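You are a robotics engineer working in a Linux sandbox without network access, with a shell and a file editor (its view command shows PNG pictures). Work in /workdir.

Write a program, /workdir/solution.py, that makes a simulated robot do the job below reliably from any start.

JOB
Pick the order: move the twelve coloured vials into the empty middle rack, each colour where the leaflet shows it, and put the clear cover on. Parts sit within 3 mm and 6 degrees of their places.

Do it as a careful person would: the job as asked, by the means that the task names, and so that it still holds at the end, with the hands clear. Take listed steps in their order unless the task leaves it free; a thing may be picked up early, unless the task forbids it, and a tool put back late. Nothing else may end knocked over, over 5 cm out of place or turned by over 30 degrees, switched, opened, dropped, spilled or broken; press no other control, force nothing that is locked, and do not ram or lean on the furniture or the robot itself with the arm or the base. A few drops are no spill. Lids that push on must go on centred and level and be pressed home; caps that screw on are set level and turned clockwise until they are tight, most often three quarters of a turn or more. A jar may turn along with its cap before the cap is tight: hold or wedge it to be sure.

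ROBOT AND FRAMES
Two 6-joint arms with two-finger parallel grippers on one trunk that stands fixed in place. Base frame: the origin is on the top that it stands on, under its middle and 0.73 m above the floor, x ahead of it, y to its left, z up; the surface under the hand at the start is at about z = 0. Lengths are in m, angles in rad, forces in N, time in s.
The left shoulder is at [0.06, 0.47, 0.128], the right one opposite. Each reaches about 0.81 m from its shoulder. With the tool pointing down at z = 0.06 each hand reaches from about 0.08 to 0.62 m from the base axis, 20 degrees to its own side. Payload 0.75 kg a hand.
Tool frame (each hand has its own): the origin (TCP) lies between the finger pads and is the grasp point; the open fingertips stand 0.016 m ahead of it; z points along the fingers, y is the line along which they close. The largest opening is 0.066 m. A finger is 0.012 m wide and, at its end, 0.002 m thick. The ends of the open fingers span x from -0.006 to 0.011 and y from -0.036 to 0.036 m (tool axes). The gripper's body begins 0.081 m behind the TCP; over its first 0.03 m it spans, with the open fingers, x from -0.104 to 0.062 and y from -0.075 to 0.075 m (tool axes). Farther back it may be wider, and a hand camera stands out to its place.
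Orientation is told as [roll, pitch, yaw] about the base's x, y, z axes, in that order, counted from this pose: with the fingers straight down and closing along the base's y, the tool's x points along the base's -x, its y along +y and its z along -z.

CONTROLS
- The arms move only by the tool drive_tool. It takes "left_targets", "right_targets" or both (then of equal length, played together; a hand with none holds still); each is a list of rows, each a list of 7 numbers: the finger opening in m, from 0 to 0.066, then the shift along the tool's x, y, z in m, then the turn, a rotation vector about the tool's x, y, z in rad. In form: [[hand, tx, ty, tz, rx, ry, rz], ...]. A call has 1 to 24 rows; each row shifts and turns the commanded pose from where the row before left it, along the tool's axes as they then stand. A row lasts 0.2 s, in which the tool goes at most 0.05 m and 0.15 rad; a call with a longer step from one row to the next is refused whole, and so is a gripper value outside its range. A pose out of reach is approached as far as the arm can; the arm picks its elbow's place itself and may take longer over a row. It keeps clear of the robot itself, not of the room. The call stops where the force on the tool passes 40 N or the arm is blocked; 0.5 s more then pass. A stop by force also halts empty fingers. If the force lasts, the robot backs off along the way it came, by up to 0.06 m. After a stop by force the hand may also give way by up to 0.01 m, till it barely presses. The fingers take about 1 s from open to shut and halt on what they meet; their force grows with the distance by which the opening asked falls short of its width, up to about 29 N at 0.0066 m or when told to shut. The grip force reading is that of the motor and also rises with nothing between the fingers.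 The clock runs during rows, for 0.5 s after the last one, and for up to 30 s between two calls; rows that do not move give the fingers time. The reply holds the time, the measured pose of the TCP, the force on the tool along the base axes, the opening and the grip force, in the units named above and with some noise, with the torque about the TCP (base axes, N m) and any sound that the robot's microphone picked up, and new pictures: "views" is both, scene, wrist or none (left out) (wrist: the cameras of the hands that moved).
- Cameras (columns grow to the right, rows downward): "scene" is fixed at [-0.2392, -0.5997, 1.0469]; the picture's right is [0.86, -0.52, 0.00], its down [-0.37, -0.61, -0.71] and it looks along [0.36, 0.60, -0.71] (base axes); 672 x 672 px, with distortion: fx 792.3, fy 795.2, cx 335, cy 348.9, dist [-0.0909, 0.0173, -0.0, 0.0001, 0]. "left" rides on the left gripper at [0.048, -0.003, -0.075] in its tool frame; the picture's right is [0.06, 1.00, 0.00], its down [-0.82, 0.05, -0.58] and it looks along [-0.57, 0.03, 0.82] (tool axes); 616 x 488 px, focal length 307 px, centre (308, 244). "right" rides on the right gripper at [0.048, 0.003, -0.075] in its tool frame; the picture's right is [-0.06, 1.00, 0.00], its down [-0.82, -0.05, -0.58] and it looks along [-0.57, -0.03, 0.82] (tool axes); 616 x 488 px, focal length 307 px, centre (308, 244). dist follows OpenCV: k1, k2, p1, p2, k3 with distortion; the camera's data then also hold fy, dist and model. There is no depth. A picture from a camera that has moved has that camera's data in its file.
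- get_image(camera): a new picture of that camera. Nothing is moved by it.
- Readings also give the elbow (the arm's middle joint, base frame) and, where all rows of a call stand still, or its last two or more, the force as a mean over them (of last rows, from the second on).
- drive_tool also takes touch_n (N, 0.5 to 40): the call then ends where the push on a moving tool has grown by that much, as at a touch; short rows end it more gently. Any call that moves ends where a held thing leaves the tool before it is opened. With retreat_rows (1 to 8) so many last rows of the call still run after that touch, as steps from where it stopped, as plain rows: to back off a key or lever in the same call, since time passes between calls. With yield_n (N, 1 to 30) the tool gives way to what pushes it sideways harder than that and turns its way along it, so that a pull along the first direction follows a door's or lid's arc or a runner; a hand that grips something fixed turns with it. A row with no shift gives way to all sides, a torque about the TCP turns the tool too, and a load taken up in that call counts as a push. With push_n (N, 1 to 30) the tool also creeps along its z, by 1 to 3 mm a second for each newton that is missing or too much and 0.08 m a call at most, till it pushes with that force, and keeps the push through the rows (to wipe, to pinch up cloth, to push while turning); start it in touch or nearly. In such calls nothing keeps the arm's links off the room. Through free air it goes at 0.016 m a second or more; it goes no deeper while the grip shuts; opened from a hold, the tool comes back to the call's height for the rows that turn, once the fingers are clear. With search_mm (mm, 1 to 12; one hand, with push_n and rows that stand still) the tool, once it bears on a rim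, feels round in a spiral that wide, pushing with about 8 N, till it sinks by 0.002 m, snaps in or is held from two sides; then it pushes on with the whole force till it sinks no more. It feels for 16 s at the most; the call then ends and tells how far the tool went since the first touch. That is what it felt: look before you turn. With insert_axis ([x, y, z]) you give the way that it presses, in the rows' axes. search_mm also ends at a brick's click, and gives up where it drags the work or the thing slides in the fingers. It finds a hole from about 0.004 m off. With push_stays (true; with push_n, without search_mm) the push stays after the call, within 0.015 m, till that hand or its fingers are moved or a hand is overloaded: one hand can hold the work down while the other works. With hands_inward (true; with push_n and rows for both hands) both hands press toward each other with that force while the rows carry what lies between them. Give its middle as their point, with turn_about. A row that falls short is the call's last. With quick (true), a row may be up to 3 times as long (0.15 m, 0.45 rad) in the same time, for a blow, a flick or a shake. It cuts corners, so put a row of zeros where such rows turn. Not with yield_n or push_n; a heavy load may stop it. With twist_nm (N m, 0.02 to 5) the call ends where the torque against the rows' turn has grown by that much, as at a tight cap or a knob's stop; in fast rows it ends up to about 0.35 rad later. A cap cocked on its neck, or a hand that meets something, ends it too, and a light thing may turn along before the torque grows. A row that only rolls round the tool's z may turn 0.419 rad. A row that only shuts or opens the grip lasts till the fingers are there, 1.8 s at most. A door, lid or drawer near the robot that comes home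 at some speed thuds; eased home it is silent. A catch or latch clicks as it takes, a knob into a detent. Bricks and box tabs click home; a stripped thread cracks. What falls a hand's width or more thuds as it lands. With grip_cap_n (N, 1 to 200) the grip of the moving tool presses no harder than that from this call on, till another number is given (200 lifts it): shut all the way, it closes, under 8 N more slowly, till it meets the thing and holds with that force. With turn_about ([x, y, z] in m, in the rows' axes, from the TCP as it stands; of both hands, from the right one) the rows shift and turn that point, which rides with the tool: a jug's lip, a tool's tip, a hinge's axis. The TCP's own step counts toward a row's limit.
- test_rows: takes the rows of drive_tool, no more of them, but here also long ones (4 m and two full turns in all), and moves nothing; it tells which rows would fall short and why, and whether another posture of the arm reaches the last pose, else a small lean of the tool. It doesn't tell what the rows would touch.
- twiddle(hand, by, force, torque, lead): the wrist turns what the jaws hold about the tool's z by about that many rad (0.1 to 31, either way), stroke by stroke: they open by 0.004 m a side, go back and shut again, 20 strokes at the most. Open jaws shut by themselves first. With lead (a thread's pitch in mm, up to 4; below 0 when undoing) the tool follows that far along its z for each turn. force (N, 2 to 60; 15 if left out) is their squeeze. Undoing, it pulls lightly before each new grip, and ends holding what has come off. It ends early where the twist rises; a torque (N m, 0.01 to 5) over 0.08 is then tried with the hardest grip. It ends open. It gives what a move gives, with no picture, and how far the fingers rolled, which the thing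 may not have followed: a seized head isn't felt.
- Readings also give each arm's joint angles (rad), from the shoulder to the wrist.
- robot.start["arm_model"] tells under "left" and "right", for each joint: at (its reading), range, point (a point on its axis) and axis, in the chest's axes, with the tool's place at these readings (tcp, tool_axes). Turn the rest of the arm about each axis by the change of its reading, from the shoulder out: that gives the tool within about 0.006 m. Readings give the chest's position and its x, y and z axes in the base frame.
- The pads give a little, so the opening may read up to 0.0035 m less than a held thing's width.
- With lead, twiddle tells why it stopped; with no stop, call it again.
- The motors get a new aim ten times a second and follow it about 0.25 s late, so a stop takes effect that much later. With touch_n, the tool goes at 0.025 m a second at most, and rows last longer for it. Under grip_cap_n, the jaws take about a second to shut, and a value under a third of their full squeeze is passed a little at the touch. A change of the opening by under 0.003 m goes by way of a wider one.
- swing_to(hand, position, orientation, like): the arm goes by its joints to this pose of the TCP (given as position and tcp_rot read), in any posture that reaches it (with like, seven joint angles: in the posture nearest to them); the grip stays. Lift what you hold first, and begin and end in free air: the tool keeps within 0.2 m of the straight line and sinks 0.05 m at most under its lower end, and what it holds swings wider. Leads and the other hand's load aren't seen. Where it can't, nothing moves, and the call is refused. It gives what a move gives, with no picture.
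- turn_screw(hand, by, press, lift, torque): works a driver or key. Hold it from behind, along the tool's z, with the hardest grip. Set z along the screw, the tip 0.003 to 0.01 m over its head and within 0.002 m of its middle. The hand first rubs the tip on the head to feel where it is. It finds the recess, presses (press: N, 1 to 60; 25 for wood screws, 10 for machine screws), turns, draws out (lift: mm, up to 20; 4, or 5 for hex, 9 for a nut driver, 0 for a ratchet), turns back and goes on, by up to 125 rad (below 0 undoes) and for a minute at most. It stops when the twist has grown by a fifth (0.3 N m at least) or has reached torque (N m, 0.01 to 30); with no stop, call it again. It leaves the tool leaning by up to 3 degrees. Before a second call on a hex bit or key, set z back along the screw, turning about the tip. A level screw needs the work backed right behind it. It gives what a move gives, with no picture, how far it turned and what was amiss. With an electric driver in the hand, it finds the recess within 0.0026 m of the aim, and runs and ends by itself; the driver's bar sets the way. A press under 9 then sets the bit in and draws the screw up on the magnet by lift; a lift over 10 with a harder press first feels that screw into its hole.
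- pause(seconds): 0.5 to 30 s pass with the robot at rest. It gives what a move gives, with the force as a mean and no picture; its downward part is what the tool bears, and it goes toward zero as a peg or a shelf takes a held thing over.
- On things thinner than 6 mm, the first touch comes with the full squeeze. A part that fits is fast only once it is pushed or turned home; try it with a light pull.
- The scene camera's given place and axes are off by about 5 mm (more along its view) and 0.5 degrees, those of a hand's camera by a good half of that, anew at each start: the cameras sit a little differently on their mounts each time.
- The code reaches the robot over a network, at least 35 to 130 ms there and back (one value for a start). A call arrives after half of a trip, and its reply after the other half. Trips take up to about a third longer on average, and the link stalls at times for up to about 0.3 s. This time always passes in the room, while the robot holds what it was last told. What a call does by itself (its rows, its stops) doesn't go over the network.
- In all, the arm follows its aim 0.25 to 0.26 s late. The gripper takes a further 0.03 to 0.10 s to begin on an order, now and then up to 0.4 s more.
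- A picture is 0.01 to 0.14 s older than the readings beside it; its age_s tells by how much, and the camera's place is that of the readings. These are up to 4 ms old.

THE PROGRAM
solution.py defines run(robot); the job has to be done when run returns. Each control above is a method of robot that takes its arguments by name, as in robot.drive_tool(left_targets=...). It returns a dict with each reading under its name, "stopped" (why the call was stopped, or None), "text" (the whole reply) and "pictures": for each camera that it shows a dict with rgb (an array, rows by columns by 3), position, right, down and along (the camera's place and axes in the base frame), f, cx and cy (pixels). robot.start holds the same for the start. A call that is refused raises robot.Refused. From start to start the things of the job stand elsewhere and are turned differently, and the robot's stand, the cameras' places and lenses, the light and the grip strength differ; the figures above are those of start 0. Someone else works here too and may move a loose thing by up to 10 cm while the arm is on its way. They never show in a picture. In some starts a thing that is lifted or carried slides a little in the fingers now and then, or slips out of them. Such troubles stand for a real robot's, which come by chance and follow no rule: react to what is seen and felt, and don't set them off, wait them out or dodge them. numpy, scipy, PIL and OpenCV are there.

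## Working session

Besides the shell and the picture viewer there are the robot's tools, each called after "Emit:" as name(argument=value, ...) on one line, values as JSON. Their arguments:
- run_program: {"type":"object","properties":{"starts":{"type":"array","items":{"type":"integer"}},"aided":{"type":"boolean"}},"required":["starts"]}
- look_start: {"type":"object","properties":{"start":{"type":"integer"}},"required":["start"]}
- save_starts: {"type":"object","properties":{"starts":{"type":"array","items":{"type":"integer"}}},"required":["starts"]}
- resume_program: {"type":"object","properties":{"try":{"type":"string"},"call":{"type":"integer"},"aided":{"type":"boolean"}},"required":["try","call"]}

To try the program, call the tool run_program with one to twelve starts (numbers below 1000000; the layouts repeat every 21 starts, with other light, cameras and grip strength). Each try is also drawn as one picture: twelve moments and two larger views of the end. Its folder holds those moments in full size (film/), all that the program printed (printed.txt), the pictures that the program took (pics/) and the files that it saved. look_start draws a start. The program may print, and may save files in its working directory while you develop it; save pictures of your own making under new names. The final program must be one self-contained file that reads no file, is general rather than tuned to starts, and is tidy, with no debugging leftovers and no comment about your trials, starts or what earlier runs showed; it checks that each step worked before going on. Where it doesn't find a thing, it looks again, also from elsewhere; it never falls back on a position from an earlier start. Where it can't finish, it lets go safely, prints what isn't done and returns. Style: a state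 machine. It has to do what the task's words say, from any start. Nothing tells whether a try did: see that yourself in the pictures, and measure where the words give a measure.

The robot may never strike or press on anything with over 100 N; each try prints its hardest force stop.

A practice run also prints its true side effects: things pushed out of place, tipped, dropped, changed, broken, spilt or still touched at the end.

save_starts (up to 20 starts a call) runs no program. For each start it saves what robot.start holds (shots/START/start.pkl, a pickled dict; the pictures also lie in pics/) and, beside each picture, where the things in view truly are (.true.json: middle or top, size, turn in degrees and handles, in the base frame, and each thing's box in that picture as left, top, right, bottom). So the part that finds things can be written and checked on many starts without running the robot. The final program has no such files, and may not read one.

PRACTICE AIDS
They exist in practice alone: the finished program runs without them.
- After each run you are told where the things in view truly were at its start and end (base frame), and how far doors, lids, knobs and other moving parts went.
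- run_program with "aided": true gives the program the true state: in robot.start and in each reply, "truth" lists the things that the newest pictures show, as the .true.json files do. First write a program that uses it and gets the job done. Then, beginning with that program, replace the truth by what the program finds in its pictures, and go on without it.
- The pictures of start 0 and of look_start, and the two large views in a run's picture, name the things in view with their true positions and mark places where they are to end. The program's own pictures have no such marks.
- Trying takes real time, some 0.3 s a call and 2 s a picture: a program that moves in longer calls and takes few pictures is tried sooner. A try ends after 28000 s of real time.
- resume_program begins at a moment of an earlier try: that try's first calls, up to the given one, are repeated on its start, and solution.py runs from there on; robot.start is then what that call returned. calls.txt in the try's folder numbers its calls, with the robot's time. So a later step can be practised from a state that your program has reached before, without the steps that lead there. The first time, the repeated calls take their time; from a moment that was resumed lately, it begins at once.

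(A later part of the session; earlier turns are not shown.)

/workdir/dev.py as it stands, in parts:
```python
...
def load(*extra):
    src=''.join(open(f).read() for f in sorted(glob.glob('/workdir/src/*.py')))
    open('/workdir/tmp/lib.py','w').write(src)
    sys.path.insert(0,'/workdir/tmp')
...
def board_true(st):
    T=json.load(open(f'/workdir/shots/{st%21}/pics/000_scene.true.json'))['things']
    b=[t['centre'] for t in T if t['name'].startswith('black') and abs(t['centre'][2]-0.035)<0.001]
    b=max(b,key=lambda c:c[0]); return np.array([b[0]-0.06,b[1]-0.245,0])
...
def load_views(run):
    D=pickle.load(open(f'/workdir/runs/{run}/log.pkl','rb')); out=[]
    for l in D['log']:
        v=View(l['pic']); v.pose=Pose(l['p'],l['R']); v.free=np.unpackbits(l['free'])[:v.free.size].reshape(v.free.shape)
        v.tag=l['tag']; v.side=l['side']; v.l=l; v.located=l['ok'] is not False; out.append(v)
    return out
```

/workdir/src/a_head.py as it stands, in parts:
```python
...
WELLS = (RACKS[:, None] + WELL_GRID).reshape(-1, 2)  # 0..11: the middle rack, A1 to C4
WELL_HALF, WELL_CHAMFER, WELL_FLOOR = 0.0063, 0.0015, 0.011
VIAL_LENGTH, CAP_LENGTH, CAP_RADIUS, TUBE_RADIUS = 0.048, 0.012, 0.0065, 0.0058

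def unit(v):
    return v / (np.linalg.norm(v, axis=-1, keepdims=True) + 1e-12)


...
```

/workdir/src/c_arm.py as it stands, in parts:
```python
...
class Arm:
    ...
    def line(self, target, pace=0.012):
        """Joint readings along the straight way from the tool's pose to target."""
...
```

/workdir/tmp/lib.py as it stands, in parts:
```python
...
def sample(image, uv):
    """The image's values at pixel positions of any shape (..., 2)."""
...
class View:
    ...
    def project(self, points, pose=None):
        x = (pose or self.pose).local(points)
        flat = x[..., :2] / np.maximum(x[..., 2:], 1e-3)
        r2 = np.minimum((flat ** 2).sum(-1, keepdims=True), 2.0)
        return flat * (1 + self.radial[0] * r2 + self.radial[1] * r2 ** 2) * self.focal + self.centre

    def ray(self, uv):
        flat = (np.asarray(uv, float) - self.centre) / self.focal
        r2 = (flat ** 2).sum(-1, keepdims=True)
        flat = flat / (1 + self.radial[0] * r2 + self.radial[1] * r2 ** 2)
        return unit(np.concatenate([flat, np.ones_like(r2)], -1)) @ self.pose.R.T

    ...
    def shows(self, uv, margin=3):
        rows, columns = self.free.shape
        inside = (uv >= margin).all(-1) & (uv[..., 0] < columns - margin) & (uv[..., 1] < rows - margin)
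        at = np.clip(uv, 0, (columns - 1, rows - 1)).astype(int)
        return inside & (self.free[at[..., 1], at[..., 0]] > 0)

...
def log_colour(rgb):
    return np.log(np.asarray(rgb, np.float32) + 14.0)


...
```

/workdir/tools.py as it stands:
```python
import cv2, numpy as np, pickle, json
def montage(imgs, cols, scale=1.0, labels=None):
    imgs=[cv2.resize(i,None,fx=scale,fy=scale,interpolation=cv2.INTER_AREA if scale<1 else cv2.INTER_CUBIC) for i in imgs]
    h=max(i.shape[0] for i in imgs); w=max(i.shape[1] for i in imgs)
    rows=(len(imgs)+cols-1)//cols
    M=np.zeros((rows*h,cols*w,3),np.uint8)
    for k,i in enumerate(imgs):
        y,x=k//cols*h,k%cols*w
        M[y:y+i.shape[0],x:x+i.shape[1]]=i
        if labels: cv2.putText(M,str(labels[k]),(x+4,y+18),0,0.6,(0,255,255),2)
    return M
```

View /workdir/tmp/a.png

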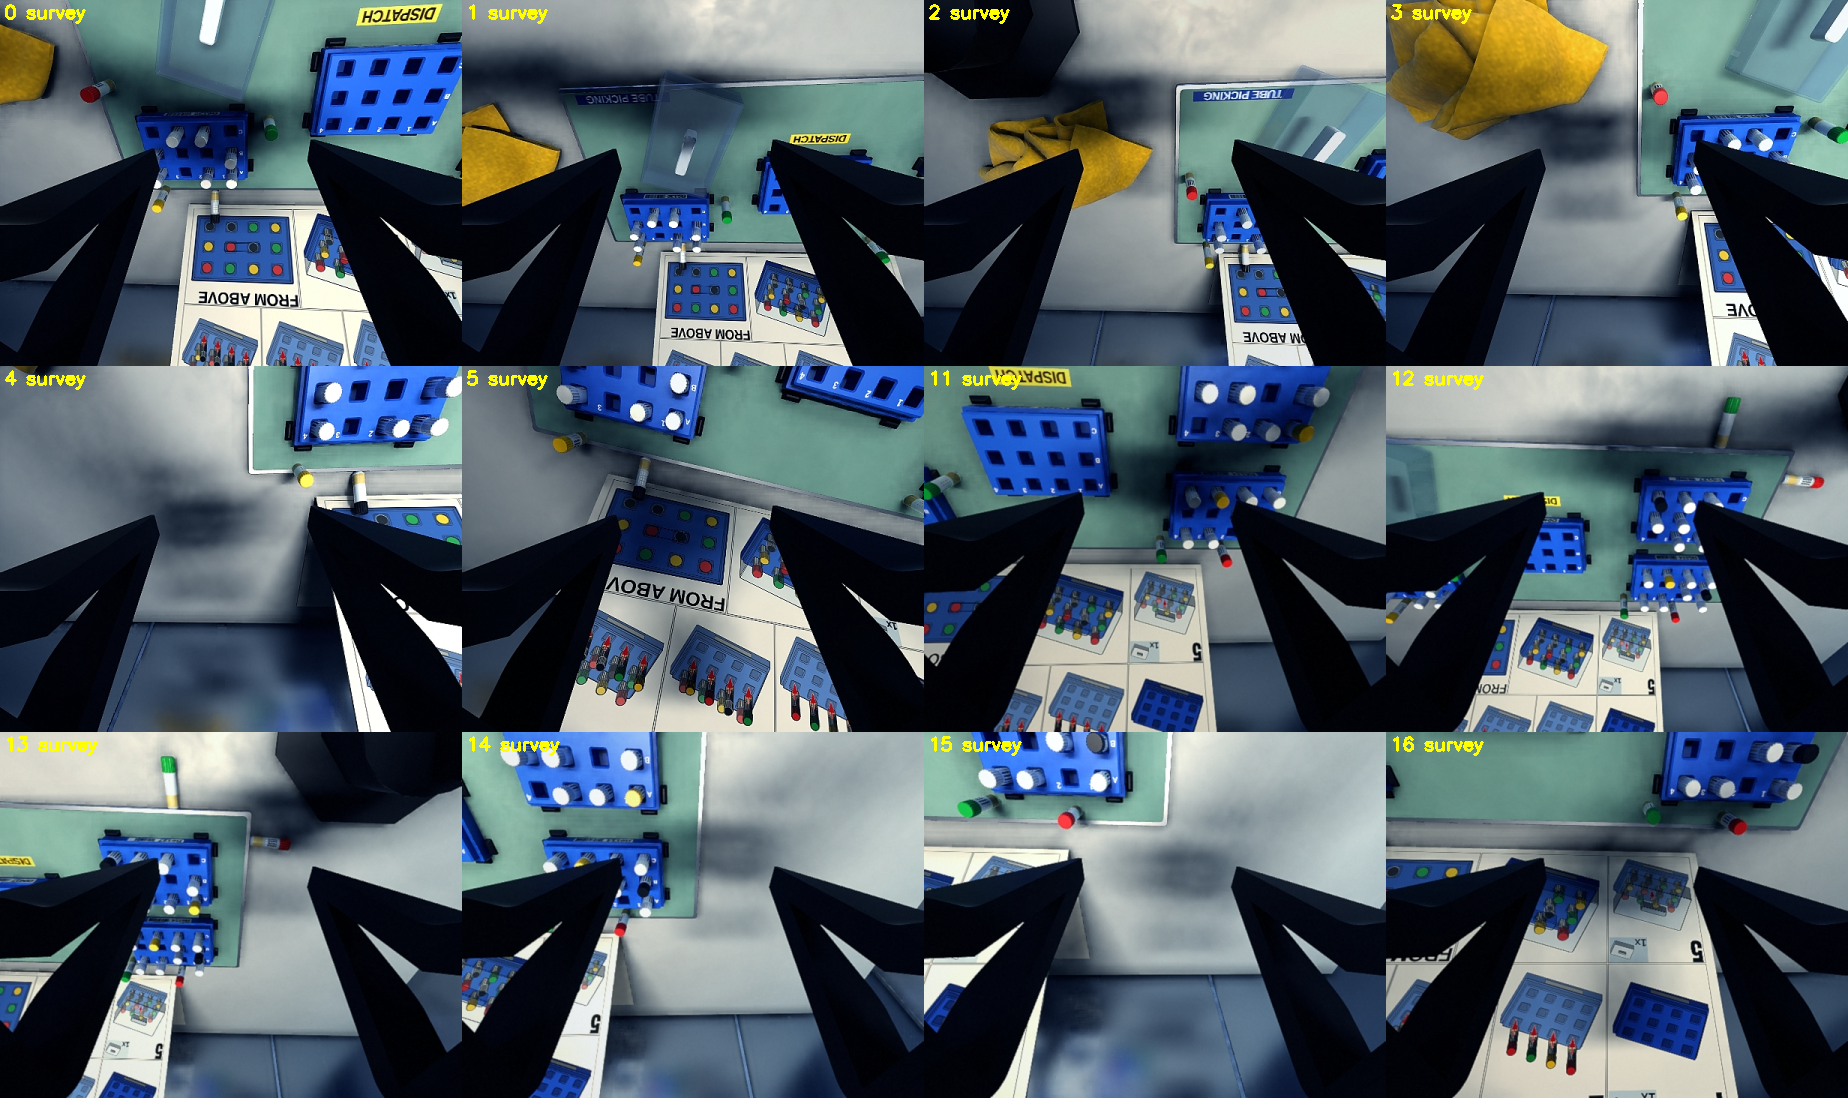

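Emit:
run_program(starts=[0,2,7,8,10,11,14,15,16,17,19,20], aided=true)

```text
start 0: the program ran to its end; ended at 79 s after 28 calls; force stops 0; side effects: none; picture: runs/010_start0/film.png
truly, at the start (base frame, m): red capped vial middle [0.433, 0.291, 0.024], turned -55.0 degrees; black capped vial middle [0.35, 0.335, 0.035], turned -76.0 degrees; green capped vial middle [0.449, 0.23, 0.006], turned 87.0 degrees; yellow capped vial middle [0.323, 0.275, 0.035], turned -68.0 degrees; yellow capped vial middle [0.257, 0.335, 0.035], turned -139.0 degrees; green capped vial middle [0.131, 0.345, 0.006], turned -92.0 degrees; red capped vial middle [0.18, 0.414, 0.024], turned 42.0 degrees; black capped vial middle [0.203, 0.245, 0.035], turned -88.0 degrees; black capped vial middle [0.375, -0.032, 0.032], turned -75.0 degrees; red capped vial middle [0.363, -0.187, 0.032], turned 175.0 degrees; green capped vial middle [0.309, 0.0, 0.032], turned 124.0 degrees; yellow capped vial middle [0.386, 0.019, 0.032], turned 111.0 degrees; clear rack cover middle [0.2, -0.083, 0.038], turned -29.0 degrees; white capped vial middle [0.35, -0.065, 0.035], turned -94.0 degrees; white capped vial middle [0.323, -0.095, 0.035], turned -132.0 degrees; white capped vial middle [0.377, -0.065, 0.035], turned -35.0 degrees
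truly, at the end (base frame, m): red capped vial middle [0.433, 0.291, 0.024], turned -55.0 degrees; black capped vial middle [0.35, 0.335, 0.035], turned -76.0 degrees; green capped vial middle [0.449, 0.23, 0.006], turned 87.0 degrees; yellow capped vial middle [0.323, 0.275, 0.035], turned -68.0 degrees; yellow capped vial middle [0.257, 0.335, 0.035], turned -139.0 degrees; green capped vial middle [0.131, 0.345, 0.006], turned -92.0 degrees; red capped vial middle [0.18, 0.414, 0.024], turned 42.0 degrees; black capped vial middle [0.203, 0.245, 0.035], turned -88.0 degrees; black capped vial middle [0.375, -0.032, 0.032], turned -75.0 degrees; red capped vial middle [0.363, -0.187, 0.032], turned 175.0 degrees; green capped vial middle [0.309, 0.0, 0.032], turned 124.0 degrees; yellow capped vial middle [0.386, 0.019, 0.032], turned 111.0 degrees; clear rack cover middle [0.2, -0.083, 0.038], turned -29.0 degrees; yellow towel middle [0.245, -0.376, 0.027], its own corners [[0.169, -0.305, 0.007], [0.253, -0.398, 0.003], [0.308, -0.494, 0.003], [0.19, -0.336, 0.027]], 21% lying open; white capped vial middle [0.23, 0.335, 0.035], turned -101.0 degrees; white capped vial middle [0.323, 0.335, 0.035], turned -152.0 degrees

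start 2: the program ran to its end; ended at 83 s after 28 calls; force stops 0; side effects: none; picture: runs/010_start2/film.png
truly, at the start (base frame, m): red capped vial middle [0.427, 0.105, 0.035], turned -118.0 degrees; black capped vial middle [0.4, 0.135, 0.035], turned -76.0 degrees; green capped vial middle [0.4, 0.045, 0.035], turned -134.0 degrees; yellow capped vial middle [0.373, 0.075, 0.035], turned -68.0 degrees; yellow capped vial middle [0.307, 0.135, 0.035], turned -139.0 degrees; green capped vial middle [0.28, 0.105, 0.035], turned -71.0 degrees; red capped vial middle [0.213, 0.189, 0.032], turned 86.0 degrees; black capped vial middle [0.253, 0.045, 0.035], turned -88.0 degrees; black capped vial middle [0.486, -0.215, 0.024], turned -148.0 degrees; red capped vial middle [0.288, -0.398, 0.032], turned 159.0 degrees; green capped vial middle [0.383, -0.444, 0.006], turned 4.0 degrees; yellow capped vial middle [0.327, -0.318, 0.032], turned -83.0 degrees; clear rack cover middle [0.245, -0.295, 0.038], turned 100.0 degrees; white capped vial middle [0.4, -0.265, 0.035], turned -94.0 degrees; white capped vial middle [0.373, -0.295, 0.035], turned -132.0 degrees; white capped vial middle [0.427, -0.265, 0.035], turned -35.0 degrees
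truly, at the end (base frame, m): red capped vial middle [0.427, 0.105, 0.035], turned -118.0 degrees; black capped vial middle [0.4, 0.135, 0.035], turned -76.0 degrees; green capped vial middle [0.4, 0.045, 0.035], turned -134.0 degrees; yellow capped vial middle [0.373, 0.075, 0.035], turned -68.0 degrees; yellow capped vial middle [0.307, 0.135, 0.035], turned -139.0 degrees; green capped vial middle [0.28, 0.105, 0.035], turned -71.0 degrees; red capped vial middle [0.213, 0.189, 0.032], turned 86.0 degrees; black capped vial middle [0.253, 0.045, 0.035], turned -88.0 degrees; black capped vial middle [0.486, -0.215, 0.024], turned -148.0 degrees; red capped vial middle [0.288, -0.398, 0.032], turned 159.0 degrees; green capped vial middle [0.383, -0.444, 0.006], turned 4.0 degrees; yellow capped vial middle [0.327, -0.318, 0.032], turned -83.0 degrees; clear rack cover middle [0.245, -0.295, 0.038], turned 100.0 degrees; yellow towel middle [0.295, -0.575, 0.027], its own corners [[0.219, -0.505, 0.007], [0.303, -0.598, 0.003], [0.358, -0.694, 0.003], [0.24, -0.536, 0.027]], 21% lying open; white capped vial middle [0.4, -0.355, 0.035], turned -145.0 degrees; white capped vial middle [0.373, -0.325, 0.035], turned -36.0 degrees

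start 7: the program ran to its end; ended at 72 s after 28 calls; force stops 0; side effects: none; picture: runs/010_start7/film.png
truly, at the start (base frame, m): red capped vial middle [0.427, 0.155, 0.035], turned -118.0 degrees; black capped vial middle [0.4, 0.185, 0.035], turned -76.0 degrees; green capped vial middle [0.4, 0.095, 0.035], turned -134.0 degrees; yellow capped vial middle [0.373, 0.125, 0.035], turned -68.0 degrees; yellow capped vial middle [0.307, 0.185, 0.035], turned -139.0 degrees; green capped vial middle [0.221, 0.146, 0.032], turned 6.0 degrees; red capped vial middle [0.181, 0.174, 0.006], turned 90.0 degrees; black capped vial middle [0.171, 0.093, 0.024], turned 70.0 degrees; black capped vial middle [0.465, -0.171, 0.032], turned 50.0 degrees; red capped vial middle [0.294, -0.353, 0.032], turned 151.0 degrees; green capped vial middle [0.361, -0.18, 0.032], turned -136.0 degrees; yellow capped vial middle [0.342, -0.289, 0.032], turned -157.0 degrees; clear rack cover middle [0.257, -0.241, 0.038], turned -98.0 degrees; white capped vial middle [0.307, 0.125, 0.035], turned -66.0 degrees; white capped vial middle [0.307, 0.155, 0.035], turned -99.0 degrees; white capped vial middle [0.28, 0.125, 0.035], turned -25.0 degrees
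truly, at the end (base frame, m): red capped vial middle [0.427, 0.155, 0.035], turned -118.0 degrees; black capped vial middle [0.4, 0.185, 0.035], turned -76.0 degrees; green capped vial middle [0.4, 0.095, 0.035], turned -134.0 degrees; yellow capped vial middle [0.373, 0.125, 0.035], turned -68.0 degrees; yellow capped vial middle [0.307, 0.185, 0.035], turned -139.0 degrees; green capped vial middle [0.221, 0.146, 0.032], turned 6.0 degrees; red capped vial middle [0.181, 0.174, 0.006], turned 90.0 degrees; black capped vial middle [0.171, 0.093, 0.024], turned 70.0 degrees; black capped vial middle [0.465, -0.171, 0.032], turned 50.0 degrees; red capped vial middle [0.294, -0.353, 0.032], turned 151.0 degrees; green capped vial middle [0.361, -0.18, 0.032], turned -136.0 degrees; yellow capped vial middle [0.342, -0.289, 0.032], turned -157.0 degrees; clear rack cover middle [0.257, -0.241, 0.038], turned -98.0 degrees; yellow towel middle [0.295, -0.525, 0.027], its own corners [[0.219, -0.455, 0.007], [0.303, -0.548, 0.003], [0.358, -0.644, 0.003], [0.24, -0.486, 0.027]], 21% lying open; white capped vial middle [0.373, -0.275, 0.035], turned -36.0 degrees; white capped vial middle [0.427, -0.305, 0.035], turned -31.0 degrees

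start 8: the program ran to its end; ended at 76 s after 28 calls; force stops 0; side effects: none; picture: runs/010_start8/film.png
truly, at the start (base frame, m): red capped vial middle [0.377, 0.255, 0.035], turned -118.0 degrees; black capped vial middle [0.35, 0.285, 0.035], turned -76.0 degrees; green capped vial middle [0.35, 0.195, 0.035], turned -134.0 degrees; yellow capped vial middle [0.323, 0.225, 0.035], turned -68.0 degrees; yellow capped vial middle [0.257, 0.285, 0.035], turned -139.0 degrees; green capped vial middle [0.181, 0.317, 0.032], turned 80.0 degrees; red capped vial middle [0.203, 0.285, 0.035], turned -105.0 degrees; black capped vial middle [0.168, 0.197, 0.032], turned 21.0 degrees; black capped vial middle [0.437, -0.079, 0.024], turned 86.0 degrees; red capped vial middle [0.285, -0.239, 0.032], turned -178.0 degrees; green capped vial middle [0.317, -0.294, 0.006], turned -12.0 degrees; yellow capped vial middle [0.284, -0.083, 0.032], turned 9.0 degrees; clear rack cover middle [0.183, -0.126, 0.038], turned 142.0 degrees; white capped vial middle [0.35, -0.115, 0.035], turned -94.0 degrees; white capped vial middle [0.323, -0.145, 0.035], turned -132.0 degrees; white capped vial middle [0.323, 0.255, 0.035], turned -122.0 degrees
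truly, at the end (base frame, m): red capped vial middle [0.377, 0.255, 0.035], turned -118.0 degrees; black capped vial middle [0.35, 0.285, 0.035], turned -76.0 degrees; green capped vial middle [0.35, 0.195, 0.035], turned -134.0 degrees; yellow capped vial middle [0.323, 0.225, 0.035], turned -68.0 degrees; yellow capped vial middle [0.257, 0.285, 0.035], turned -139.0 degrees; green capped vial middle [0.181, 0.317, 0.032], turned 80.0 degrees; red capped vial middle [0.203, 0.285, 0.035], turned -105.0 degrees; black capped vial middle [0.168, 0.197, 0.032], turned 21.0 degrees; black capped vial middle [0.437, -0.079, 0.024], turned 86.0 degrees; red capped vial middle [0.285, -0.239, 0.032], turned -178.0 degrees; green capped vial middle [0.317, -0.294, 0.006], turned -12.0 degrees; yellow capped vial middle [0.284, -0.083, 0.032], turned 9.0 degrees; clear rack cover middle [0.183, -0.126, 0.038], turned 142.0 degrees; yellow towel middle [0.245, -0.426, 0.027], its own corners [[0.169, -0.356, 0.007], [0.253, -0.448, 0.003], [0.308, -0.544, 0.003], [0.19, -0.386, 0.027]], 21% lying open; white capped vial middle [0.23, 0.285, 0.035], turned -101.0 degrees; white capped vial middle [0.323, 0.285, 0.035], turned -152.0 degrees

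start 10: the program ran to its end; ended at 74 s after 28 calls; force stops 0; side effects: none; picture: runs/010_start10/film.png
truly, at the start (base frame, m): red capped vial middle [0.377, 0.305, 0.035], turned -118.0 degrees; black capped vial middle [0.35, 0.335, 0.035], turned -76.0 degrees; green capped vial middle [0.35, 0.245, 0.035], turned -134.0 degrees; yellow capped vial middle [0.323, 0.275, 0.035], turned -68.0 degrees; yellow capped vial middle [0.257, 0.335, 0.035], turned -139.0 degrees; green capped vial middle [0.131, 0.334, 0.006], turned 83.0 degrees; red capped vial middle [0.209, 0.371, 0.032], turned 179.0 degrees; black capped vial middle [0.203, 0.245, 0.035], turned -88.0 degrees; black capped vial middle [0.419, -0.133, 0.032], turned 154.0 degrees; red capped vial middle [0.263, -0.126, 0.032], turned 137.0 degrees; green capped vial middle [0.275, -0.015, 0.032], turned 30.0 degrees; yellow capped vial middle [0.389, 0.06, 0.032], turned 39.0 degrees; clear rack cover middle [0.163, -0.163, 0.036], turned -92.0 degrees; white capped vial middle [0.377, 0.335, 0.035], turned -123.0 degrees; white capped vial middle [0.323, 0.335, 0.035], turned -152.0 degrees; white capped vial middle [0.35, 0.305, 0.035], turned -58.0 degrees
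truly, at the end (base frame, m): red capped vial middle [0.377, 0.305, 0.035], turned -118.0 degrees; black capped vial middle [0.35, 0.335, 0.035], turned -76.0 degrees; green capped vial middle [0.35, 0.245, 0.035], turned -134.0 degrees; yellow capped vial middle [0.323, 0.275, 0.035], turned -68.0 degrees; yellow capped vial middle [0.257, 0.335, 0.035], turned -139.0 degrees; green capped vial middle [0.131, 0.334, 0.006], turned 83.0 degrees; red capped vial middle [0.209, 0.371, 0.032], turned 179.0 degrees; black capped vial middle [0.203, 0.245, 0.035], turned -88.0 degrees; black capped vial middle [0.419, -0.133, 0.032], turned 154.0 degrees; red capped vial middle [0.263, -0.126, 0.032], turned 137.0 degrees; green capped vial middle [0.275, -0.015, 0.032], turned 30.0 degrees; yellow capped vial middle [0.389, 0.06, 0.032], turned 39.0 degrees; clear rack cover middle [0.163, -0.163, 0.036], turned -92.0 degrees; yellow towel middle [0.245, -0.376, 0.027], its own corners [[0.169, -0.306, 0.007], [0.253, -0.398, 0.003], [0.308, -0.494, 0.003], [0.19, -0.336, 0.027]], 21% lying open; white capped vial middle [0.23, 0.335, 0.035], turned -101.0 degrees; white capped vial middle [0.323, 0.335, 0.035], turned -152.0 degrees

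start 11: the program ran to its end; ended at 70 s after 28 calls; force stops 0; side effects: none; picture: runs/010_start11/film.png
truly, at the start (base frame, m): red capped vial middle [0.485, 0.208, 0.024], turned 174.0 degrees; black capped vial middle [0.4, 0.235, 0.035], turned -76.0 degrees; green capped vial middle [0.4, 0.145, 0.035], turned -134.0 degrees; yellow capped vial middle [0.373, 0.175, 0.035], turned -68.0 degrees; yellow capped vial middle [0.307, 0.235, 0.035], turned -139.0 degrees; green capped vial middle [0.192, 0.247, 0.011], turned 84.0 degrees; red capped vial middle [0.187, 0.263, 0.024], turned 107.0 degrees; black capped vial middle [0.185, 0.146, 0.024], turned -141.0 degrees; black capped vial middle [0.463, -0.289, 0.032], turned 87.0 degrees; red capped vial middle [0.322, -0.176, 0.032], turned -46.0 degrees; green capped vial middle [0.366, -0.307, 0.032], turned -73.0 degrees; yellow capped vial middle [0.332, -0.311, 0.032], turned 11.0 degrees; clear rack cover middle [0.235, -0.223, 0.038], turned -85.0 degrees; white capped vial middle [0.373, 0.235, 0.035], turned -152.0 degrees; white capped vial middle [0.373, 0.205, 0.035], turned -121.0 degrees; white capped vial middle [0.4, 0.205, 0.035], turned -58.0 degrees
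truly, at the end (base frame, m): red capped vial middle [0.485, 0.208, 0.024], turned 174.0 degrees; black capped vial middle [0.4, 0.235, 0.035], turned -76.0 degrees; green capped vial middle [0.4, 0.145, 0.035], turned -134.0 degrees; yellow capped vial middle [0.373, 0.175, 0.035], turned -68.0 degrees; yellow capped vial middle [0.307, 0.235, 0.035], turned -139.0 degrees; green capped vial middle [0.192, 0.247, 0.011], turned 84.0 degrees; red capped vial middle [0.187, 0.263, 0.024], turned 107.0 degrees; black capped vial middle [0.185, 0.146, 0.024], turned -141.0 degrees; black capped vial middle [0.463, -0.289, 0.032], turned 87.0 degrees; red capped vial middle [0.322, -0.176, 0.032], turned -46.0 degrees; green capped vial middle [0.366, -0.307, 0.032], turned -73.0 degrees; yellow capped vial middle [0.332, -0.311, 0.032], turned 11.0 degrees; clear rack cover middle [0.235, -0.223, 0.038], turned -85.0 degrees; yellow towel middle [0.295, -0.475, 0.027], its own corners [[0.219, -0.405, 0.007], [0.303, -0.498, 0.003], [0.358, -0.594, 0.003], [0.24, -0.436, 0.027]], 21% lying open; white capped vial middle [0.28, 0.235, 0.035], turned -101.0 degrees; white capped vial middle [0.373, 0.235, 0.035], turned -152.0 degrees

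start 14: the program ran to its end; ended at 79 s after 28 calls; force stops 0; side effects: none; picture: runs/010_start14/film.png
truly, at the start (base frame, m): red capped vial middle [0.448, 0.204, 0.012], turned 37.0 degrees; black capped vial middle [0.35, 0.285, 0.035], turned -76.0 degrees; green capped vial middle [0.35, 0.195, 0.035], turned -134.0 degrees; yellow capped vial middle [0.323, 0.225, 0.035], turned -68.0 degrees; yellow capped vial middle [0.257, 0.285, 0.035], turned -139.0 degrees; green capped vial middle [0.187, 0.319, 0.032], turned 179.0 degrees; red capped vial middle [0.131, 0.301, 0.006], turned 84.0 degrees; black capped vial middle [0.203, 0.195, 0.035], turned -88.0 degrees; black capped vial middle [0.448, -0.116, 0.015], turned 79.0 degrees; red capped vial middle [0.339, -0.26, 0.032], turned -111.0 degrees; green capped vial middle [0.257, -0.28, 0.024], turned -162.0 degrees; yellow capped vial middle [0.454, -0.154, 0.006], turned -93.0 degrees; clear rack cover middle [0.126, -0.135, 0.035], turned -63.0 degrees; white capped vial middle [0.35, -0.115, 0.035], turned -94.0 degrees; white capped vial middle [0.377, -0.115, 0.035], turned -35.0 degrees; white capped vial middle [0.377, -0.145, 0.035], turned -51.0 degrees
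truly, at the end (base frame, m): red capped vial middle [0.448, 0.204, 0.012], turned 37.0 degrees; black capped vial middle [0.35, 0.285, 0.035], turned -76.0 degrees; green capped vial middle [0.35, 0.195, 0.035], turned -134.0 degrees; yellow capped vial middle [0.323, 0.225, 0.035], turned -68.0 degrees; yellow capped vial middle [0.257, 0.285, 0.035], turned -139.0 degrees; black capped vial middle [0.203, 0.195, 0.035], turned -88.0 degrees; black capped vial middle [0.448, -0.116, 0.015], turned 79.0 degrees; red capped vial middle [0.339, -0.26, 0.032], turned -111.0 degrees; green capped vial middle [0.257, -0.28, 0.024], turned -162.0 degrees; yellow capped vial middle [0.454, -0.154, 0.006], turned -93.0 degrees; clear rack cover middle [0.126, -0.135, 0.035], turned -63.0 degrees; yellow towel middle [0.245, -0.426, 0.027], its own corners [[0.169, -0.356, 0.007], [0.253, -0.448, 0.003], [0.308, -0.544, 0.003], [0.19, -0.386, 0.027]], 21% lying open; white capped vial middle [0.23, 0.285, 0.035], turned -101.0 degrees; white capped vial middle [0.323, 0.285, 0.035], turned -152.0 degrees; white capped vial middle [0.257, 0.255, 0.035], turned -99.0 degrees; white capped vial middle [0.203, 0.255, 0.035], turned -134.0 degrees

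start 15: the program ran to its end; ended at 72 s after 28 calls; force stops 0; side effects: none; picture: runs/010_start15/film.png
truly, at the start (base frame, m): red capped vial middle [0.459, 0.158, 0.032], turned 70.0 degrees; black capped vial middle [0.4, 0.185, 0.035], turned -76.0 degrees; green capped vial middle [0.4, 0.095, 0.035], turned -134.0 degrees; yellow capped vial middle [0.373, 0.125, 0.035], turned -68.0 degrees; yellow capped vial middle [0.307, 0.185, 0.035], turned -139.0 degrees; green capped vial middle [0.214, 0.2, 0.032], turned 69.0 degrees; red capped vial middle [0.253, 0.185, 0.035], turned -105.0 degrees; black capped vial middle [0.223, 0.082, 0.032], turned 5.0 degrees; black capped vial middle [0.5, -0.248, 0.007], turned 73.0 degrees; red capped vial middle [0.384, -0.173, 0.032], turned 150.0 degrees; green capped vial middle [0.348, -0.162, 0.032], turned 73.0 degrees; yellow capped vial middle [0.503, -0.329, 0.024], turned -65.0 degrees; clear rack cover middle [0.248, -0.267, 0.038], turned 142.0 degrees; twelve well dispatch rack middle [0.34, -0.06, 0.021], turned -90.0 degrees; white capped vial middle [0.4, -0.215, 0.035], turned -94.0 degrees; picking board middle [0.34, -0.06, 0.007], turned -90.0 degrees
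truly, at the end (base frame, m): red capped vial middle [0.459, 0.158, 0.032], turned 70.0 degrees; black capped vial middle [0.4, 0.185, 0.035], turned -76.0 degrees; green capped vial middle [0.4, 0.095, 0.035], turned -134.0 degrees; yellow capped vial middle [0.373, 0.125, 0.035], turned -68.0 degrees; yellow capped vial middle [0.307, 0.185, 0.035], turned -139.0 degrees; green capped vial middle [0.214, 0.2, 0.032], turned 69.0 degrees; red capped vial middle [0.253, 0.185, 0.035], turned -105.0 degrees; black capped vial middle [0.223, 0.082, 0.032], turned 5.0 degrees; black capped vial middle [0.5, -0.248, 0.007], turned 73.0 degrees; red capped vial middle [0.384, -0.173, 0.032], turned 150.0 degrees; green capped vial middle [0.348, -0.162, 0.032], turned 73.0 degrees; yellow capped vial middle [0.503, -0.329, 0.024], turned -65.0 degrees; clear rack cover middle [0.248, -0.267, 0.038], turned 142.0 degrees; yellow towel middle [0.295, -0.525, 0.027], its own corners [[0.219, -0.455, 0.007], [0.303, -0.548, 0.003], [0.358, -0.644, 0.003], [0.24, -0.486, 0.027]], 21% lying open; white capped vial middle [0.4, -0.305, 0.035], turned -145.0 degrees; white capped vial middle [0.373, -0.275, 0.035], turned -36.0 degrees

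start 16: the program ran to its end; ended at 73 s after 28 calls; force stops 0; side effects: none; picture: runs/010_start16/film.png
truly, at the start (base frame, m): red capped vial middle [0.464, 0.161, 0.032], turned 42.0 degrees; black capped vial middle [0.4, 0.235, 0.035], turned -76.0 degrees; green capped vial middle [0.494, 0.224, 0.024], turned -22.0 degrees; yellow capped vial middle [0.373, 0.175, 0.035], turned -68.0 degrees; yellow capped vial middle [0.307, 0.235, 0.035], turned -139.0 degrees; green capped vial middle [0.231, 0.315, 0.024], turned -174.0 degrees; red capped vial middle [0.18, 0.251, 0.006], turned -84.0 degrees; black capped vial middle [0.192, 0.157, 0.024], turned 37.0 degrees; black capped vial middle [0.441, -0.132, 0.032], turned 15.0 degrees; red capped vial middle [0.4, -0.195, 0.035], turned -63.0 degrees; green capped vial middle [0.359, -0.298, 0.032], turned -86.0 degrees; yellow capped vial middle [0.351, -0.122, 0.032], turned -40.0 degrees; clear rack cover middle [0.256, -0.261, 0.038], turned -111.0 degrees; white capped vial middle [0.4, -0.165, 0.035], turned -94.0 degrees; white capped vial middle [0.28, 0.145, 0.035], turned -64.0 degrees; white capped vial middle [0.373, -0.195, 0.035], turned -132.0 degrees
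truly, at the end (base frame, m): red capped vial middle [0.464, 0.161, 0.032], turned 42.0 degrees; black capped vial middle [0.4, 0.235, 0.035], turned -76.0 degrees; yellow capped vial middle [0.373, 0.175, 0.035], turned -68.0 degrees; green capped vial middle [0.231, 0.315, 0.024], turned -174.0 degrees; red capped vial middle [0.18, 0.251, 0.006], turned -84.0 degrees; black capped vial middle [0.192, 0.157, 0.024], turned 37.0 degrees; black capped vial middle [0.441, -0.132, 0.032], turned 15.0 degrees; red capped vial middle [0.4, -0.195, 0.035], turned -63.0 degrees; green capped vial middle [0.359, -0.298, 0.032], turned -86.0 degrees; yellow capped vial middle [0.351, -0.122, 0.032], turned -40.0 degrees; clear rack cover middle [0.256, -0.261, 0.038], turned -111.0 degrees; yellow towel middle [0.295, -0.476, 0.027], its own corners [[0.219, -0.406, 0.007], [0.303, -0.498, 0.003], [0.358, -0.594, 0.003], [0.24, -0.436, 0.027]], 21% lying open; white capped vial middle [0.28, 0.235, 0.035], turned -101.0 degrees; white capped vial middle [0.4, -0.255, 0.035], turned -145.0 degrees; white capped vial middle [0.373, -0.225, 0.035], turned -36.0 degrees; white capped vial middle [0.253, 0.205, 0.035], turned -134.0 degrees

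start 17: the program ran to its end; ended at 74 s after 28 calls; force stops 0; side effects: none; picture: runs/010_start17/film.png
truly, at the start (base frame, m): red capped vial middle [0.468, 0.271, 0.032], turned 24.0 degrees; black capped vial middle [0.4, 0.335, 0.035], turned -76.0 degrees; green capped vial middle [0.387, 0.19, 0.032], turned 66.0 degrees; yellow capped vial middle [0.373, 0.275, 0.035], turned -68.0 degrees; yellow capped vial middle [0.307, 0.335, 0.035], turned -139.0 degrees; green capped vial middle [0.244, 0.391, 0.032], turned -97.0 degrees; red capped vial middle [0.223, 0.295, 0.032], turned -3.0 degrees; black capped vial middle [0.196, 0.254, 0.024], turned 30.0 degrees; black capped vial middle [0.493, -0.04, 0.024], turned 4.0 degrees; red capped vial middle [0.443, -0.208, 0.032], turned 6.0 degrees; green capped vial middle [0.365, -0.244, 0.006], turned -173.0 degrees; yellow capped vial middle [0.41, -0.187, 0.032], turned -138.0 degrees; clear rack cover middle [0.26, -0.11, 0.038], turned 57.0 degrees; white capped vial middle [0.373, -0.095, 0.035], turned -132.0 degrees; white capped vial middle [0.4, -0.065, 0.035], turned -94.0 degrees; twelve well dispatch rack middle [0.34, 0.09, 0.021], turned -90.0 degrees
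truly, at the end (base frame, m): red capped vial middle [0.468, 0.271, 0.032], turned 24.0 degrees; black capped vial middle [0.4, 0.335, 0.035], turned -76.0 degrees; green capped vial middle [0.387, 0.19, 0.032], turned 66.0 degrees; yellow capped vial middle [0.373, 0.275, 0.035], turned -68.0 degrees; yellow capped vial middle [0.307, 0.335, 0.035], turned -139.0 degrees; green capped vial middle [0.244, 0.391, 0.032], turned -97.0 degrees; red capped vial middle [0.223, 0.295, 0.032], turned -3.0 degrees; black capped vial middle [0.196, 0.254, 0.024], turned 30.0 degrees; black capped vial middle [0.493, -0.04, 0.024], turned 4.0 degrees; red capped vial middle [0.443, -0.208, 0.032], turned 6.0 degrees; green capped vial middle [0.365, -0.244, 0.006], turned -173.0 degrees; yellow capped vial middle [0.41, -0.187, 0.032], turned -138.0 degrees; clear rack cover middle [0.26, -0.11, 0.038], turned 57.0 degrees; yellow towel middle [0.295, -0.376, 0.027], its own corners [[0.219, -0.306, 0.007], [0.303, -0.398, 0.003], [0.358, -0.494, 0.003], [0.24, -0.336, 0.027]], 21% lying open; white capped vial middle [0.28, 0.335, 0.035], turned -101.0 degrees; white capped vial middle [0.253, 0.305, 0.035], turned -134.0 degrees

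start 19: the program ran to its end; ended at 72 s after 28 calls; force stops 0; side effects: none; picture: runs/010_start19/film.png
truly, at the start (base frame, m): red capped vial middle [0.456, 0.366, 0.032], turned 98.0 degrees; black capped vial middle [0.4, 0.335, 0.035], turned -76.0 degrees; green capped vial middle [0.4, 0.245, 0.035], turned -134.0 degrees; yellow capped vial middle [0.373, 0.275, 0.035], turned -68.0 degrees; yellow capped vial middle [0.307, 0.335, 0.035], turned -139.0 degrees; green capped vial middle [0.28, 0.305, 0.035], turned -71.0 degrees; red capped vial middle [0.215, 0.383, 0.032], turned 122.0 degrees; black capped vial middle [0.253, 0.245, 0.035], turned -88.0 degrees; black capped vial middle [0.499, 0.045, 0.006], turned -83.0 degrees; red capped vial middle [0.34, 0.003, 0.032], turned -173.0 degrees; green capped vial middle [0.362, -0.025, 0.032], turned 98.0 degrees; clear rack cover middle [0.251, -0.152, 0.038], turned 33.0 degrees; yellow towel middle [0.295, -0.376, 0.027], its own corners [[0.219, -0.306, 0.007], [0.303, -0.398, 0.003], [0.358, -0.494, 0.003], [0.24, -0.336, 0.027]], 21% lying open; white capped vial middle [0.28, 0.335, 0.035], turned -101.0 degrees; white capped vial middle [0.307, 0.305, 0.035], turned -99.0 degrees; white capped vial middle [0.253, 0.305, 0.035], turned -134.0 degrees
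truly, at the end (base frame, m): red capped vial middle [0.456, 0.366, 0.032], turned 98.0 degrees; black capped vial middle [0.4, 0.335, 0.035], turned -76.0 degrees; green capped vial middle [0.4, 0.245, 0.035], turned -134.0 degrees; yellow capped vial middle [0.373, 0.275, 0.035], turned -68.0 degrees; yellow capped vial middle [0.307, 0.335, 0.035], turned -139.0 degrees; green capped vial middle [0.28, 0.305, 0.035], turned -71.0 degrees; red capped vial middle [0.215, 0.383, 0.032], turned 122.0 degrees; black capped vial middle [0.253, 0.245, 0.035], turned -88.0 degrees; black capped vial middle [0.499, 0.045, 0.006], turned -83.0 degrees; red capped vial middle [0.34, 0.003, 0.032], turned -173.0 degrees; green capped vial middle [0.362, -0.025, 0.032], turned 98.0 degrees; yellow capped vial middle [0.487, -0.116, 0.024], turned -61.0 degrees; clear rack cover middle [0.251, -0.152, 0.038], turned 33.0 degrees; yellow towel middle [0.295, -0.376, 0.027], its own corners [[0.219, -0.306, 0.007], [0.303, -0.398, 0.003], [0.358, -0.494, 0.003], [0.24, -0.336, 0.027]], 21% lying open; white capped vial middle [0.28, 0.335, 0.035], turned -101.0 degrees; white capped vial middle [0.253, 0.305, 0.035], turned -134.0 degrees

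start 20: the program ran to its end; ended at 76 s after 28 calls; force stops 0; side effects: none; picture: runs/010_start20/film.png
truly, at the start (base frame, m): red capped vial middle [0.412, 0.288, 0.032], turned 91.0 degrees; black capped vial middle [0.35, 0.335, 0.035], turned -76.0 degrees; green capped vial middle [0.35, 0.245, 0.035], turned -134.0 degrees; yellow capped vial middle [0.323, 0.275, 0.035], turned -68.0 degrees; yellow capped vial middle [0.257, 0.335, 0.035], turned -139.0 degrees; green capped vial middle [0.23, 0.305, 0.035], turned -71.0 degrees; red capped vial middle [0.132, 0.344, 0.024], turned -173.0 degrees; black capped vial middle [0.131, 0.26, 0.006], turned 93.0 degrees; black capped vial middle [0.41, -0.122, 0.032], turned -110.0 degrees; red capped vial middle [0.202, -0.047, 0.032], turned 69.0 degrees; green capped vial middle [0.329, -0.008, 0.014], turned 178.0 degrees; yellow capped vial middle [0.33, -0.24, 0.01], turned 179.0 degrees; clear rack cover middle [0.177, -0.168, 0.038], turned -155.0 degrees; white capped vial middle [0.35, -0.065, 0.035], turned -94.0 degrees; white capped vial middle [0.323, -0.095, 0.035], turned -132.0 degrees; white capped vial middle [0.377, -0.065, 0.035], turned -35.0 degrees
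truly, at the end (base frame, m): red capped vial middle [0.412, 0.288, 0.032], turned 91.0 degrees; black capped vial middle [0.35, 0.335, 0.035], turned -76.0 degrees; green capped vial middle [0.35, 0.245, 0.035], turned -134.0 degrees; yellow capped vial middle [0.323, 0.275, 0.035], turned -68.0 degrees; yellow capped vial middle [0.257, 0.335, 0.035], turned -139.0 degrees; green capped vial middle [0.23, 0.305, 0.035], turned -71.0 degrees; red capped vial middle [0.132, 0.344, 0.024], turned -173.0 degrees; black capped vial middle [0.131, 0.26, 0.006], turned 93.0 degrees; black capped vial middle [0.41, -0.122, 0.032], turned -110.0 degrees; red capped vial middle [0.202, -0.047, 0.032], turned 69.0 degrees; green capped vial middle [0.329, -0.008, 0.014], turned 178.0 degrees; yellow capped vial middle [0.33, -0.24, 0.01], turned 179.0 degrees; clear rack cover middle [0.177, -0.168, 0.038], turned -155.0 degrees; yellow towel middle [0.245, -0.376, 0.027], its own corners [[0.169, -0.305, 0.007], [0.253, -0.398, 0.003], [0.308, -0.494, 0.003], [0.19, -0.336, 0.027]], 21% lying open; white capped vial middle [0.23, 0.335, 0.035], turned -101.0 degrees; white capped vial middle [0.323, 0.335, 0.035], turned -152.0 degrees
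```

```bash
cd /workdir; grep -c "loc True" runs/010*/out.txt | tr '\n' ' '; grep -e "loc False" -e "no view" -e Trace -e "mount False" runs/010*/out.txt | cut -c1-200; cat > tmp/crops.py <<'EOF'
import sys; sys.path.insert(0,'/workdir')
from dev import *
ims=[];lab=[]
for run in sorted(glob.glob('runs/010*'))+['runs/009_start4']:
    for v in load_views(run[5:]):
        t=v.l.get('target')
        if t and t['tilt']>20:
            uv=v.project(t['p']); ims.append(cv2.getRectSubPix(v.rgb,(130,130),tuple(uv))[...,::-1].copy()); lab.append(run.split('start')[1]+' t%d'%t['tilt'])
cv2.imwrite('tmp/a.png',montage(ims,7,2,lab))
EOF
python3 tmp/crops.py
```

```text
runs/010_start0/out.txt:24 runs/010_start10/out.txt:25 runs/010_start11/out.txt:25 runs/010_start14/out.txt:23 runs/010_start15/out.txt:25 runs/010_start16/out.txt:25 runs/010_start17/out.txt:25 runs/010_start19/out.txt:23 runs/010_start2/out.txt:25 runs/010_start20/out.txt:25 runs/010_start7/out.txt:25 runs/010_start8/out.txt:24 runs/010_start0/out.txt:close left t 61.2 loc False [0. 0. 0. 0. 0. 0.] tip [159.37 141.39  93.88] w 0.066 0.0 F [-7.3, 4.6, -2.3]
runs/010_start14/out.txt:close right t 21.6 loc False [0. 0. 0. 0. 0. 0.] tip [ 167.64 -151.32   95.55] w 0.0659 0.0 F [-6.7, -5.8, -1.0]
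runs/010_start14/out.txt:close left t 59.7 loc False [0. 0. 0. 0. 0. 0.] tip [166.11 166.18  95.9 ] w 0.0659 0.0 F [-0.4, 0.4, 3.0]
runs/010_start19/out.txt:close right t 23.7 loc False [0. 0. 0. 0. 0. 0.] tip [143.04 -67.37  74.11] w 0.0661 0.1 F [4.1, 4.3, -1.7]
runs/010_start8/out.txt:close right t 19.7 loc False [0. 0. 0. 0. 0. 0.] tip [ 151.07 -123.08  106.38] w 0.066 0.1 F [-7.9, -9.2, -2.2]
```

View /workdir/tmp/a.png

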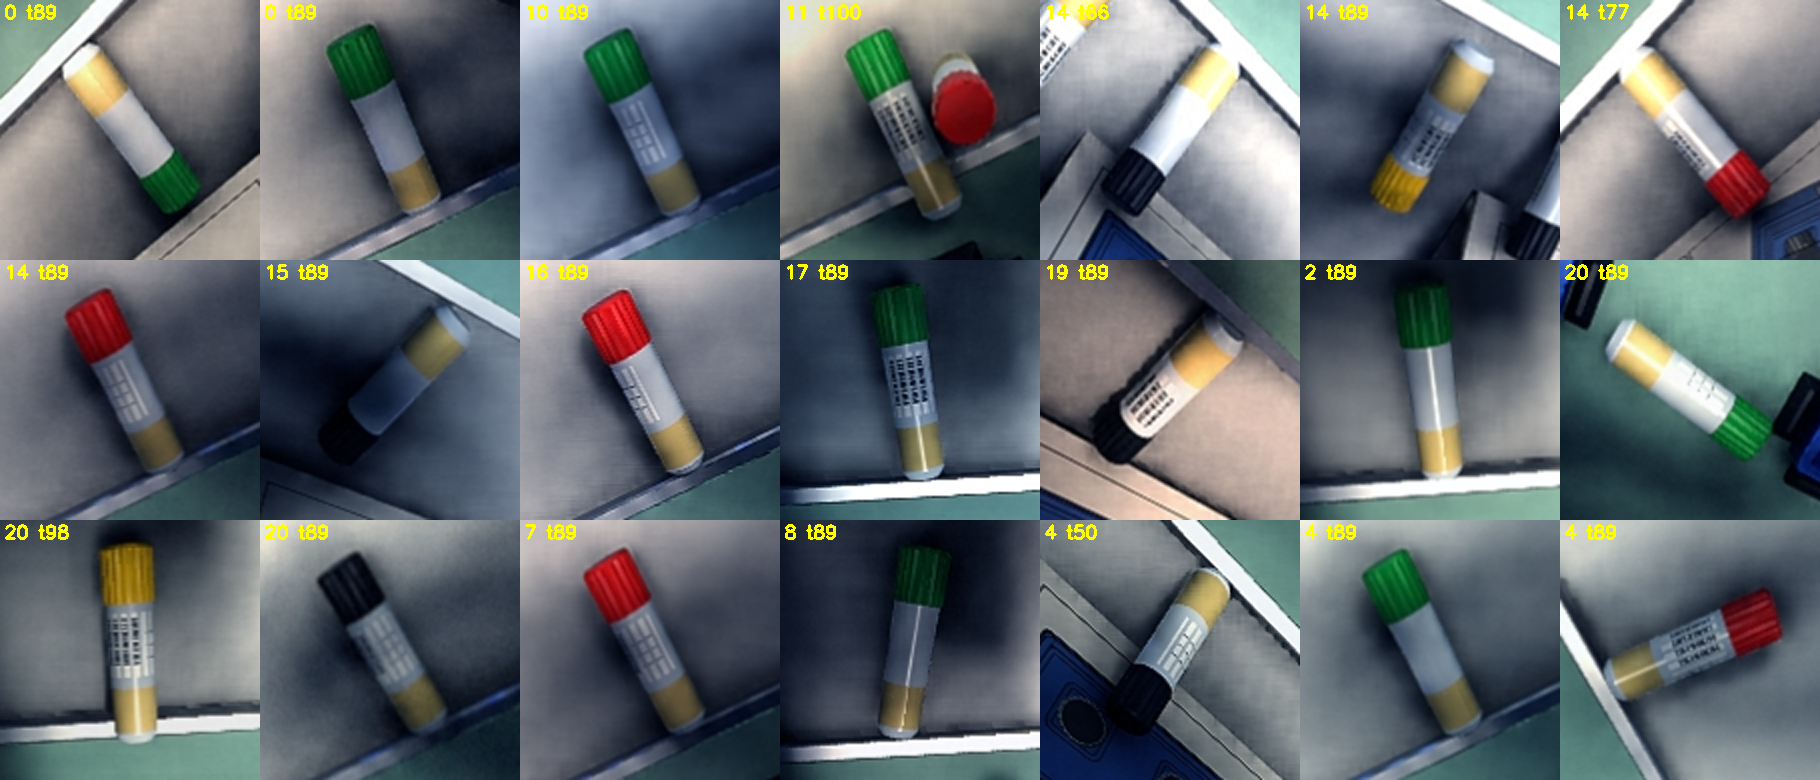

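```bash
cd /workdir && sed -i 's/= 0.048, 0.012, 0.0065, 0.0058/= 0.048, 0.014, 0.0065, 0.0055/' src/a_head.py && cat >> dev.py <<'EOF'
def truth(st):
    out=[]
    for s in (st%21,st%21+21):
      for c in ('scene','left','right'):
        try: T=json.load(open(f'/workdir/shots/{s}/pics/000_{c}.true.json'))['things']
        except FileNotFoundError: continue
        for t in T:
            p=np.array(t['centre'])-board_true(st)
            if not any(o['name']==t['name'] and np.linalg.norm(o['p']-p)<0.004 for o in out): out.append(dict(t,p=p))
    if st%21==19: out.append(dict(name='yellow capped vial',p=np.array([0.487,-0.116,0.024])-board_true(19),tilt=0,yaw=0))
    return out
RUNS=[r[14:] for r in sorted(glob.glob('/workdir/runs/010*'),key=lambda r:int(r.split('start')[1]))]+['009_start4']
def start_of(run): return int(run.split('start')[1])
EOF
cat > tmp/col.py <<'EOF'
import sys; sys.path.insert(0,'/workdir')
from dev import *
S={}
rng=np.random.default_rng(0)
for run in RUNS:
    T=truth(start_of(run))
    for v in load_views(run):
        im=cv2.blur(v.rgb,(3,3))
        def add(k,P):
            uv=v.project(np.atleast_2d(P)); ok=v.shows(uv)&(v.ray(uv)[:,2]<-0.6)
            S.setdefault(k,[]).extend(sample(im,uv[ok]))
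        for t in T:
            if 'vial' in t['name'] and t['tilt']<5:
                add(t['name'].split()[0],t['p']+[0,0,0.018]+rng.uniform(-.003,.003,(3,3)))
                if t['p'][2]<0.034:
                    d=unit(v.pose.p-t['p'])
                    if 0.6<d[2]<0.88 and t['p'][0]<-0.1: add('amber',t['p']+[0,0,-0.016]+unit(d*[1,1,0])*.0055+rng.uniform(-.002,.002,(3,3)))
        add('mat',rng.uniform([-.12,-.08,.008],[-.08,.1,.008],(4,3))); add('table',rng.uniform([-.25,-.05,0],[-.19,.33,0],(4,3)))
        add('rack',np.c_[WELLS[:3]+[-.0135,-.015],[.033]*3]); add('well',np.c_[WELLS[4:7],[.033]*3])
C=dict(red=(0,0,255),yellow=(0,200,220),green=(0,160,0),black=(0,0,0),white=(200,200,200),amber=(0,120,255),mat=(170,200,100),table=(200,150,255),rack=(255,0,0),well=(120,0,120))
ims=[np.full((800,800,3),255,np.uint8) for _ in range(2)]
for im in ims:
    for k in range(-6,7): 
        cv2.line(im,(400+k*75,0),(400+k*75,800),(225,)*3,1+(k==0)); cv2.line(im,(0,400+k*75),(800,400+k*75),(225,)*3,1+(k==0))
for k in ('table','white','mat','rack','well','amber','red','yellow','green','black'):
    L=log_colour(np.array(S[k])); print(k,len(L))
    for l in L:
        cv2.circle(ims[0],(int(400+150*(l[0]-l[1])),int(400-150*(l[2]-l[1]))),1,C[k],-1)
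        cv2.circle(ims[1],(int(400+300*(l[2]-l[1])),int(400-300*(l.max()-4.25))),1,C[k],-1)
cv2.imwrite('tmp/a.png',montage(ims,2,1,['x: R-G, y: B-G (grid .5)','x: B-G, y: max-4.25 (grid .25)']))
EOF
python3 tmp/col.py
```

```text
table 83
white 972
mat 221
rack 215
well 223
amber 107
red 620
yellow 782
green 557
black 680
```

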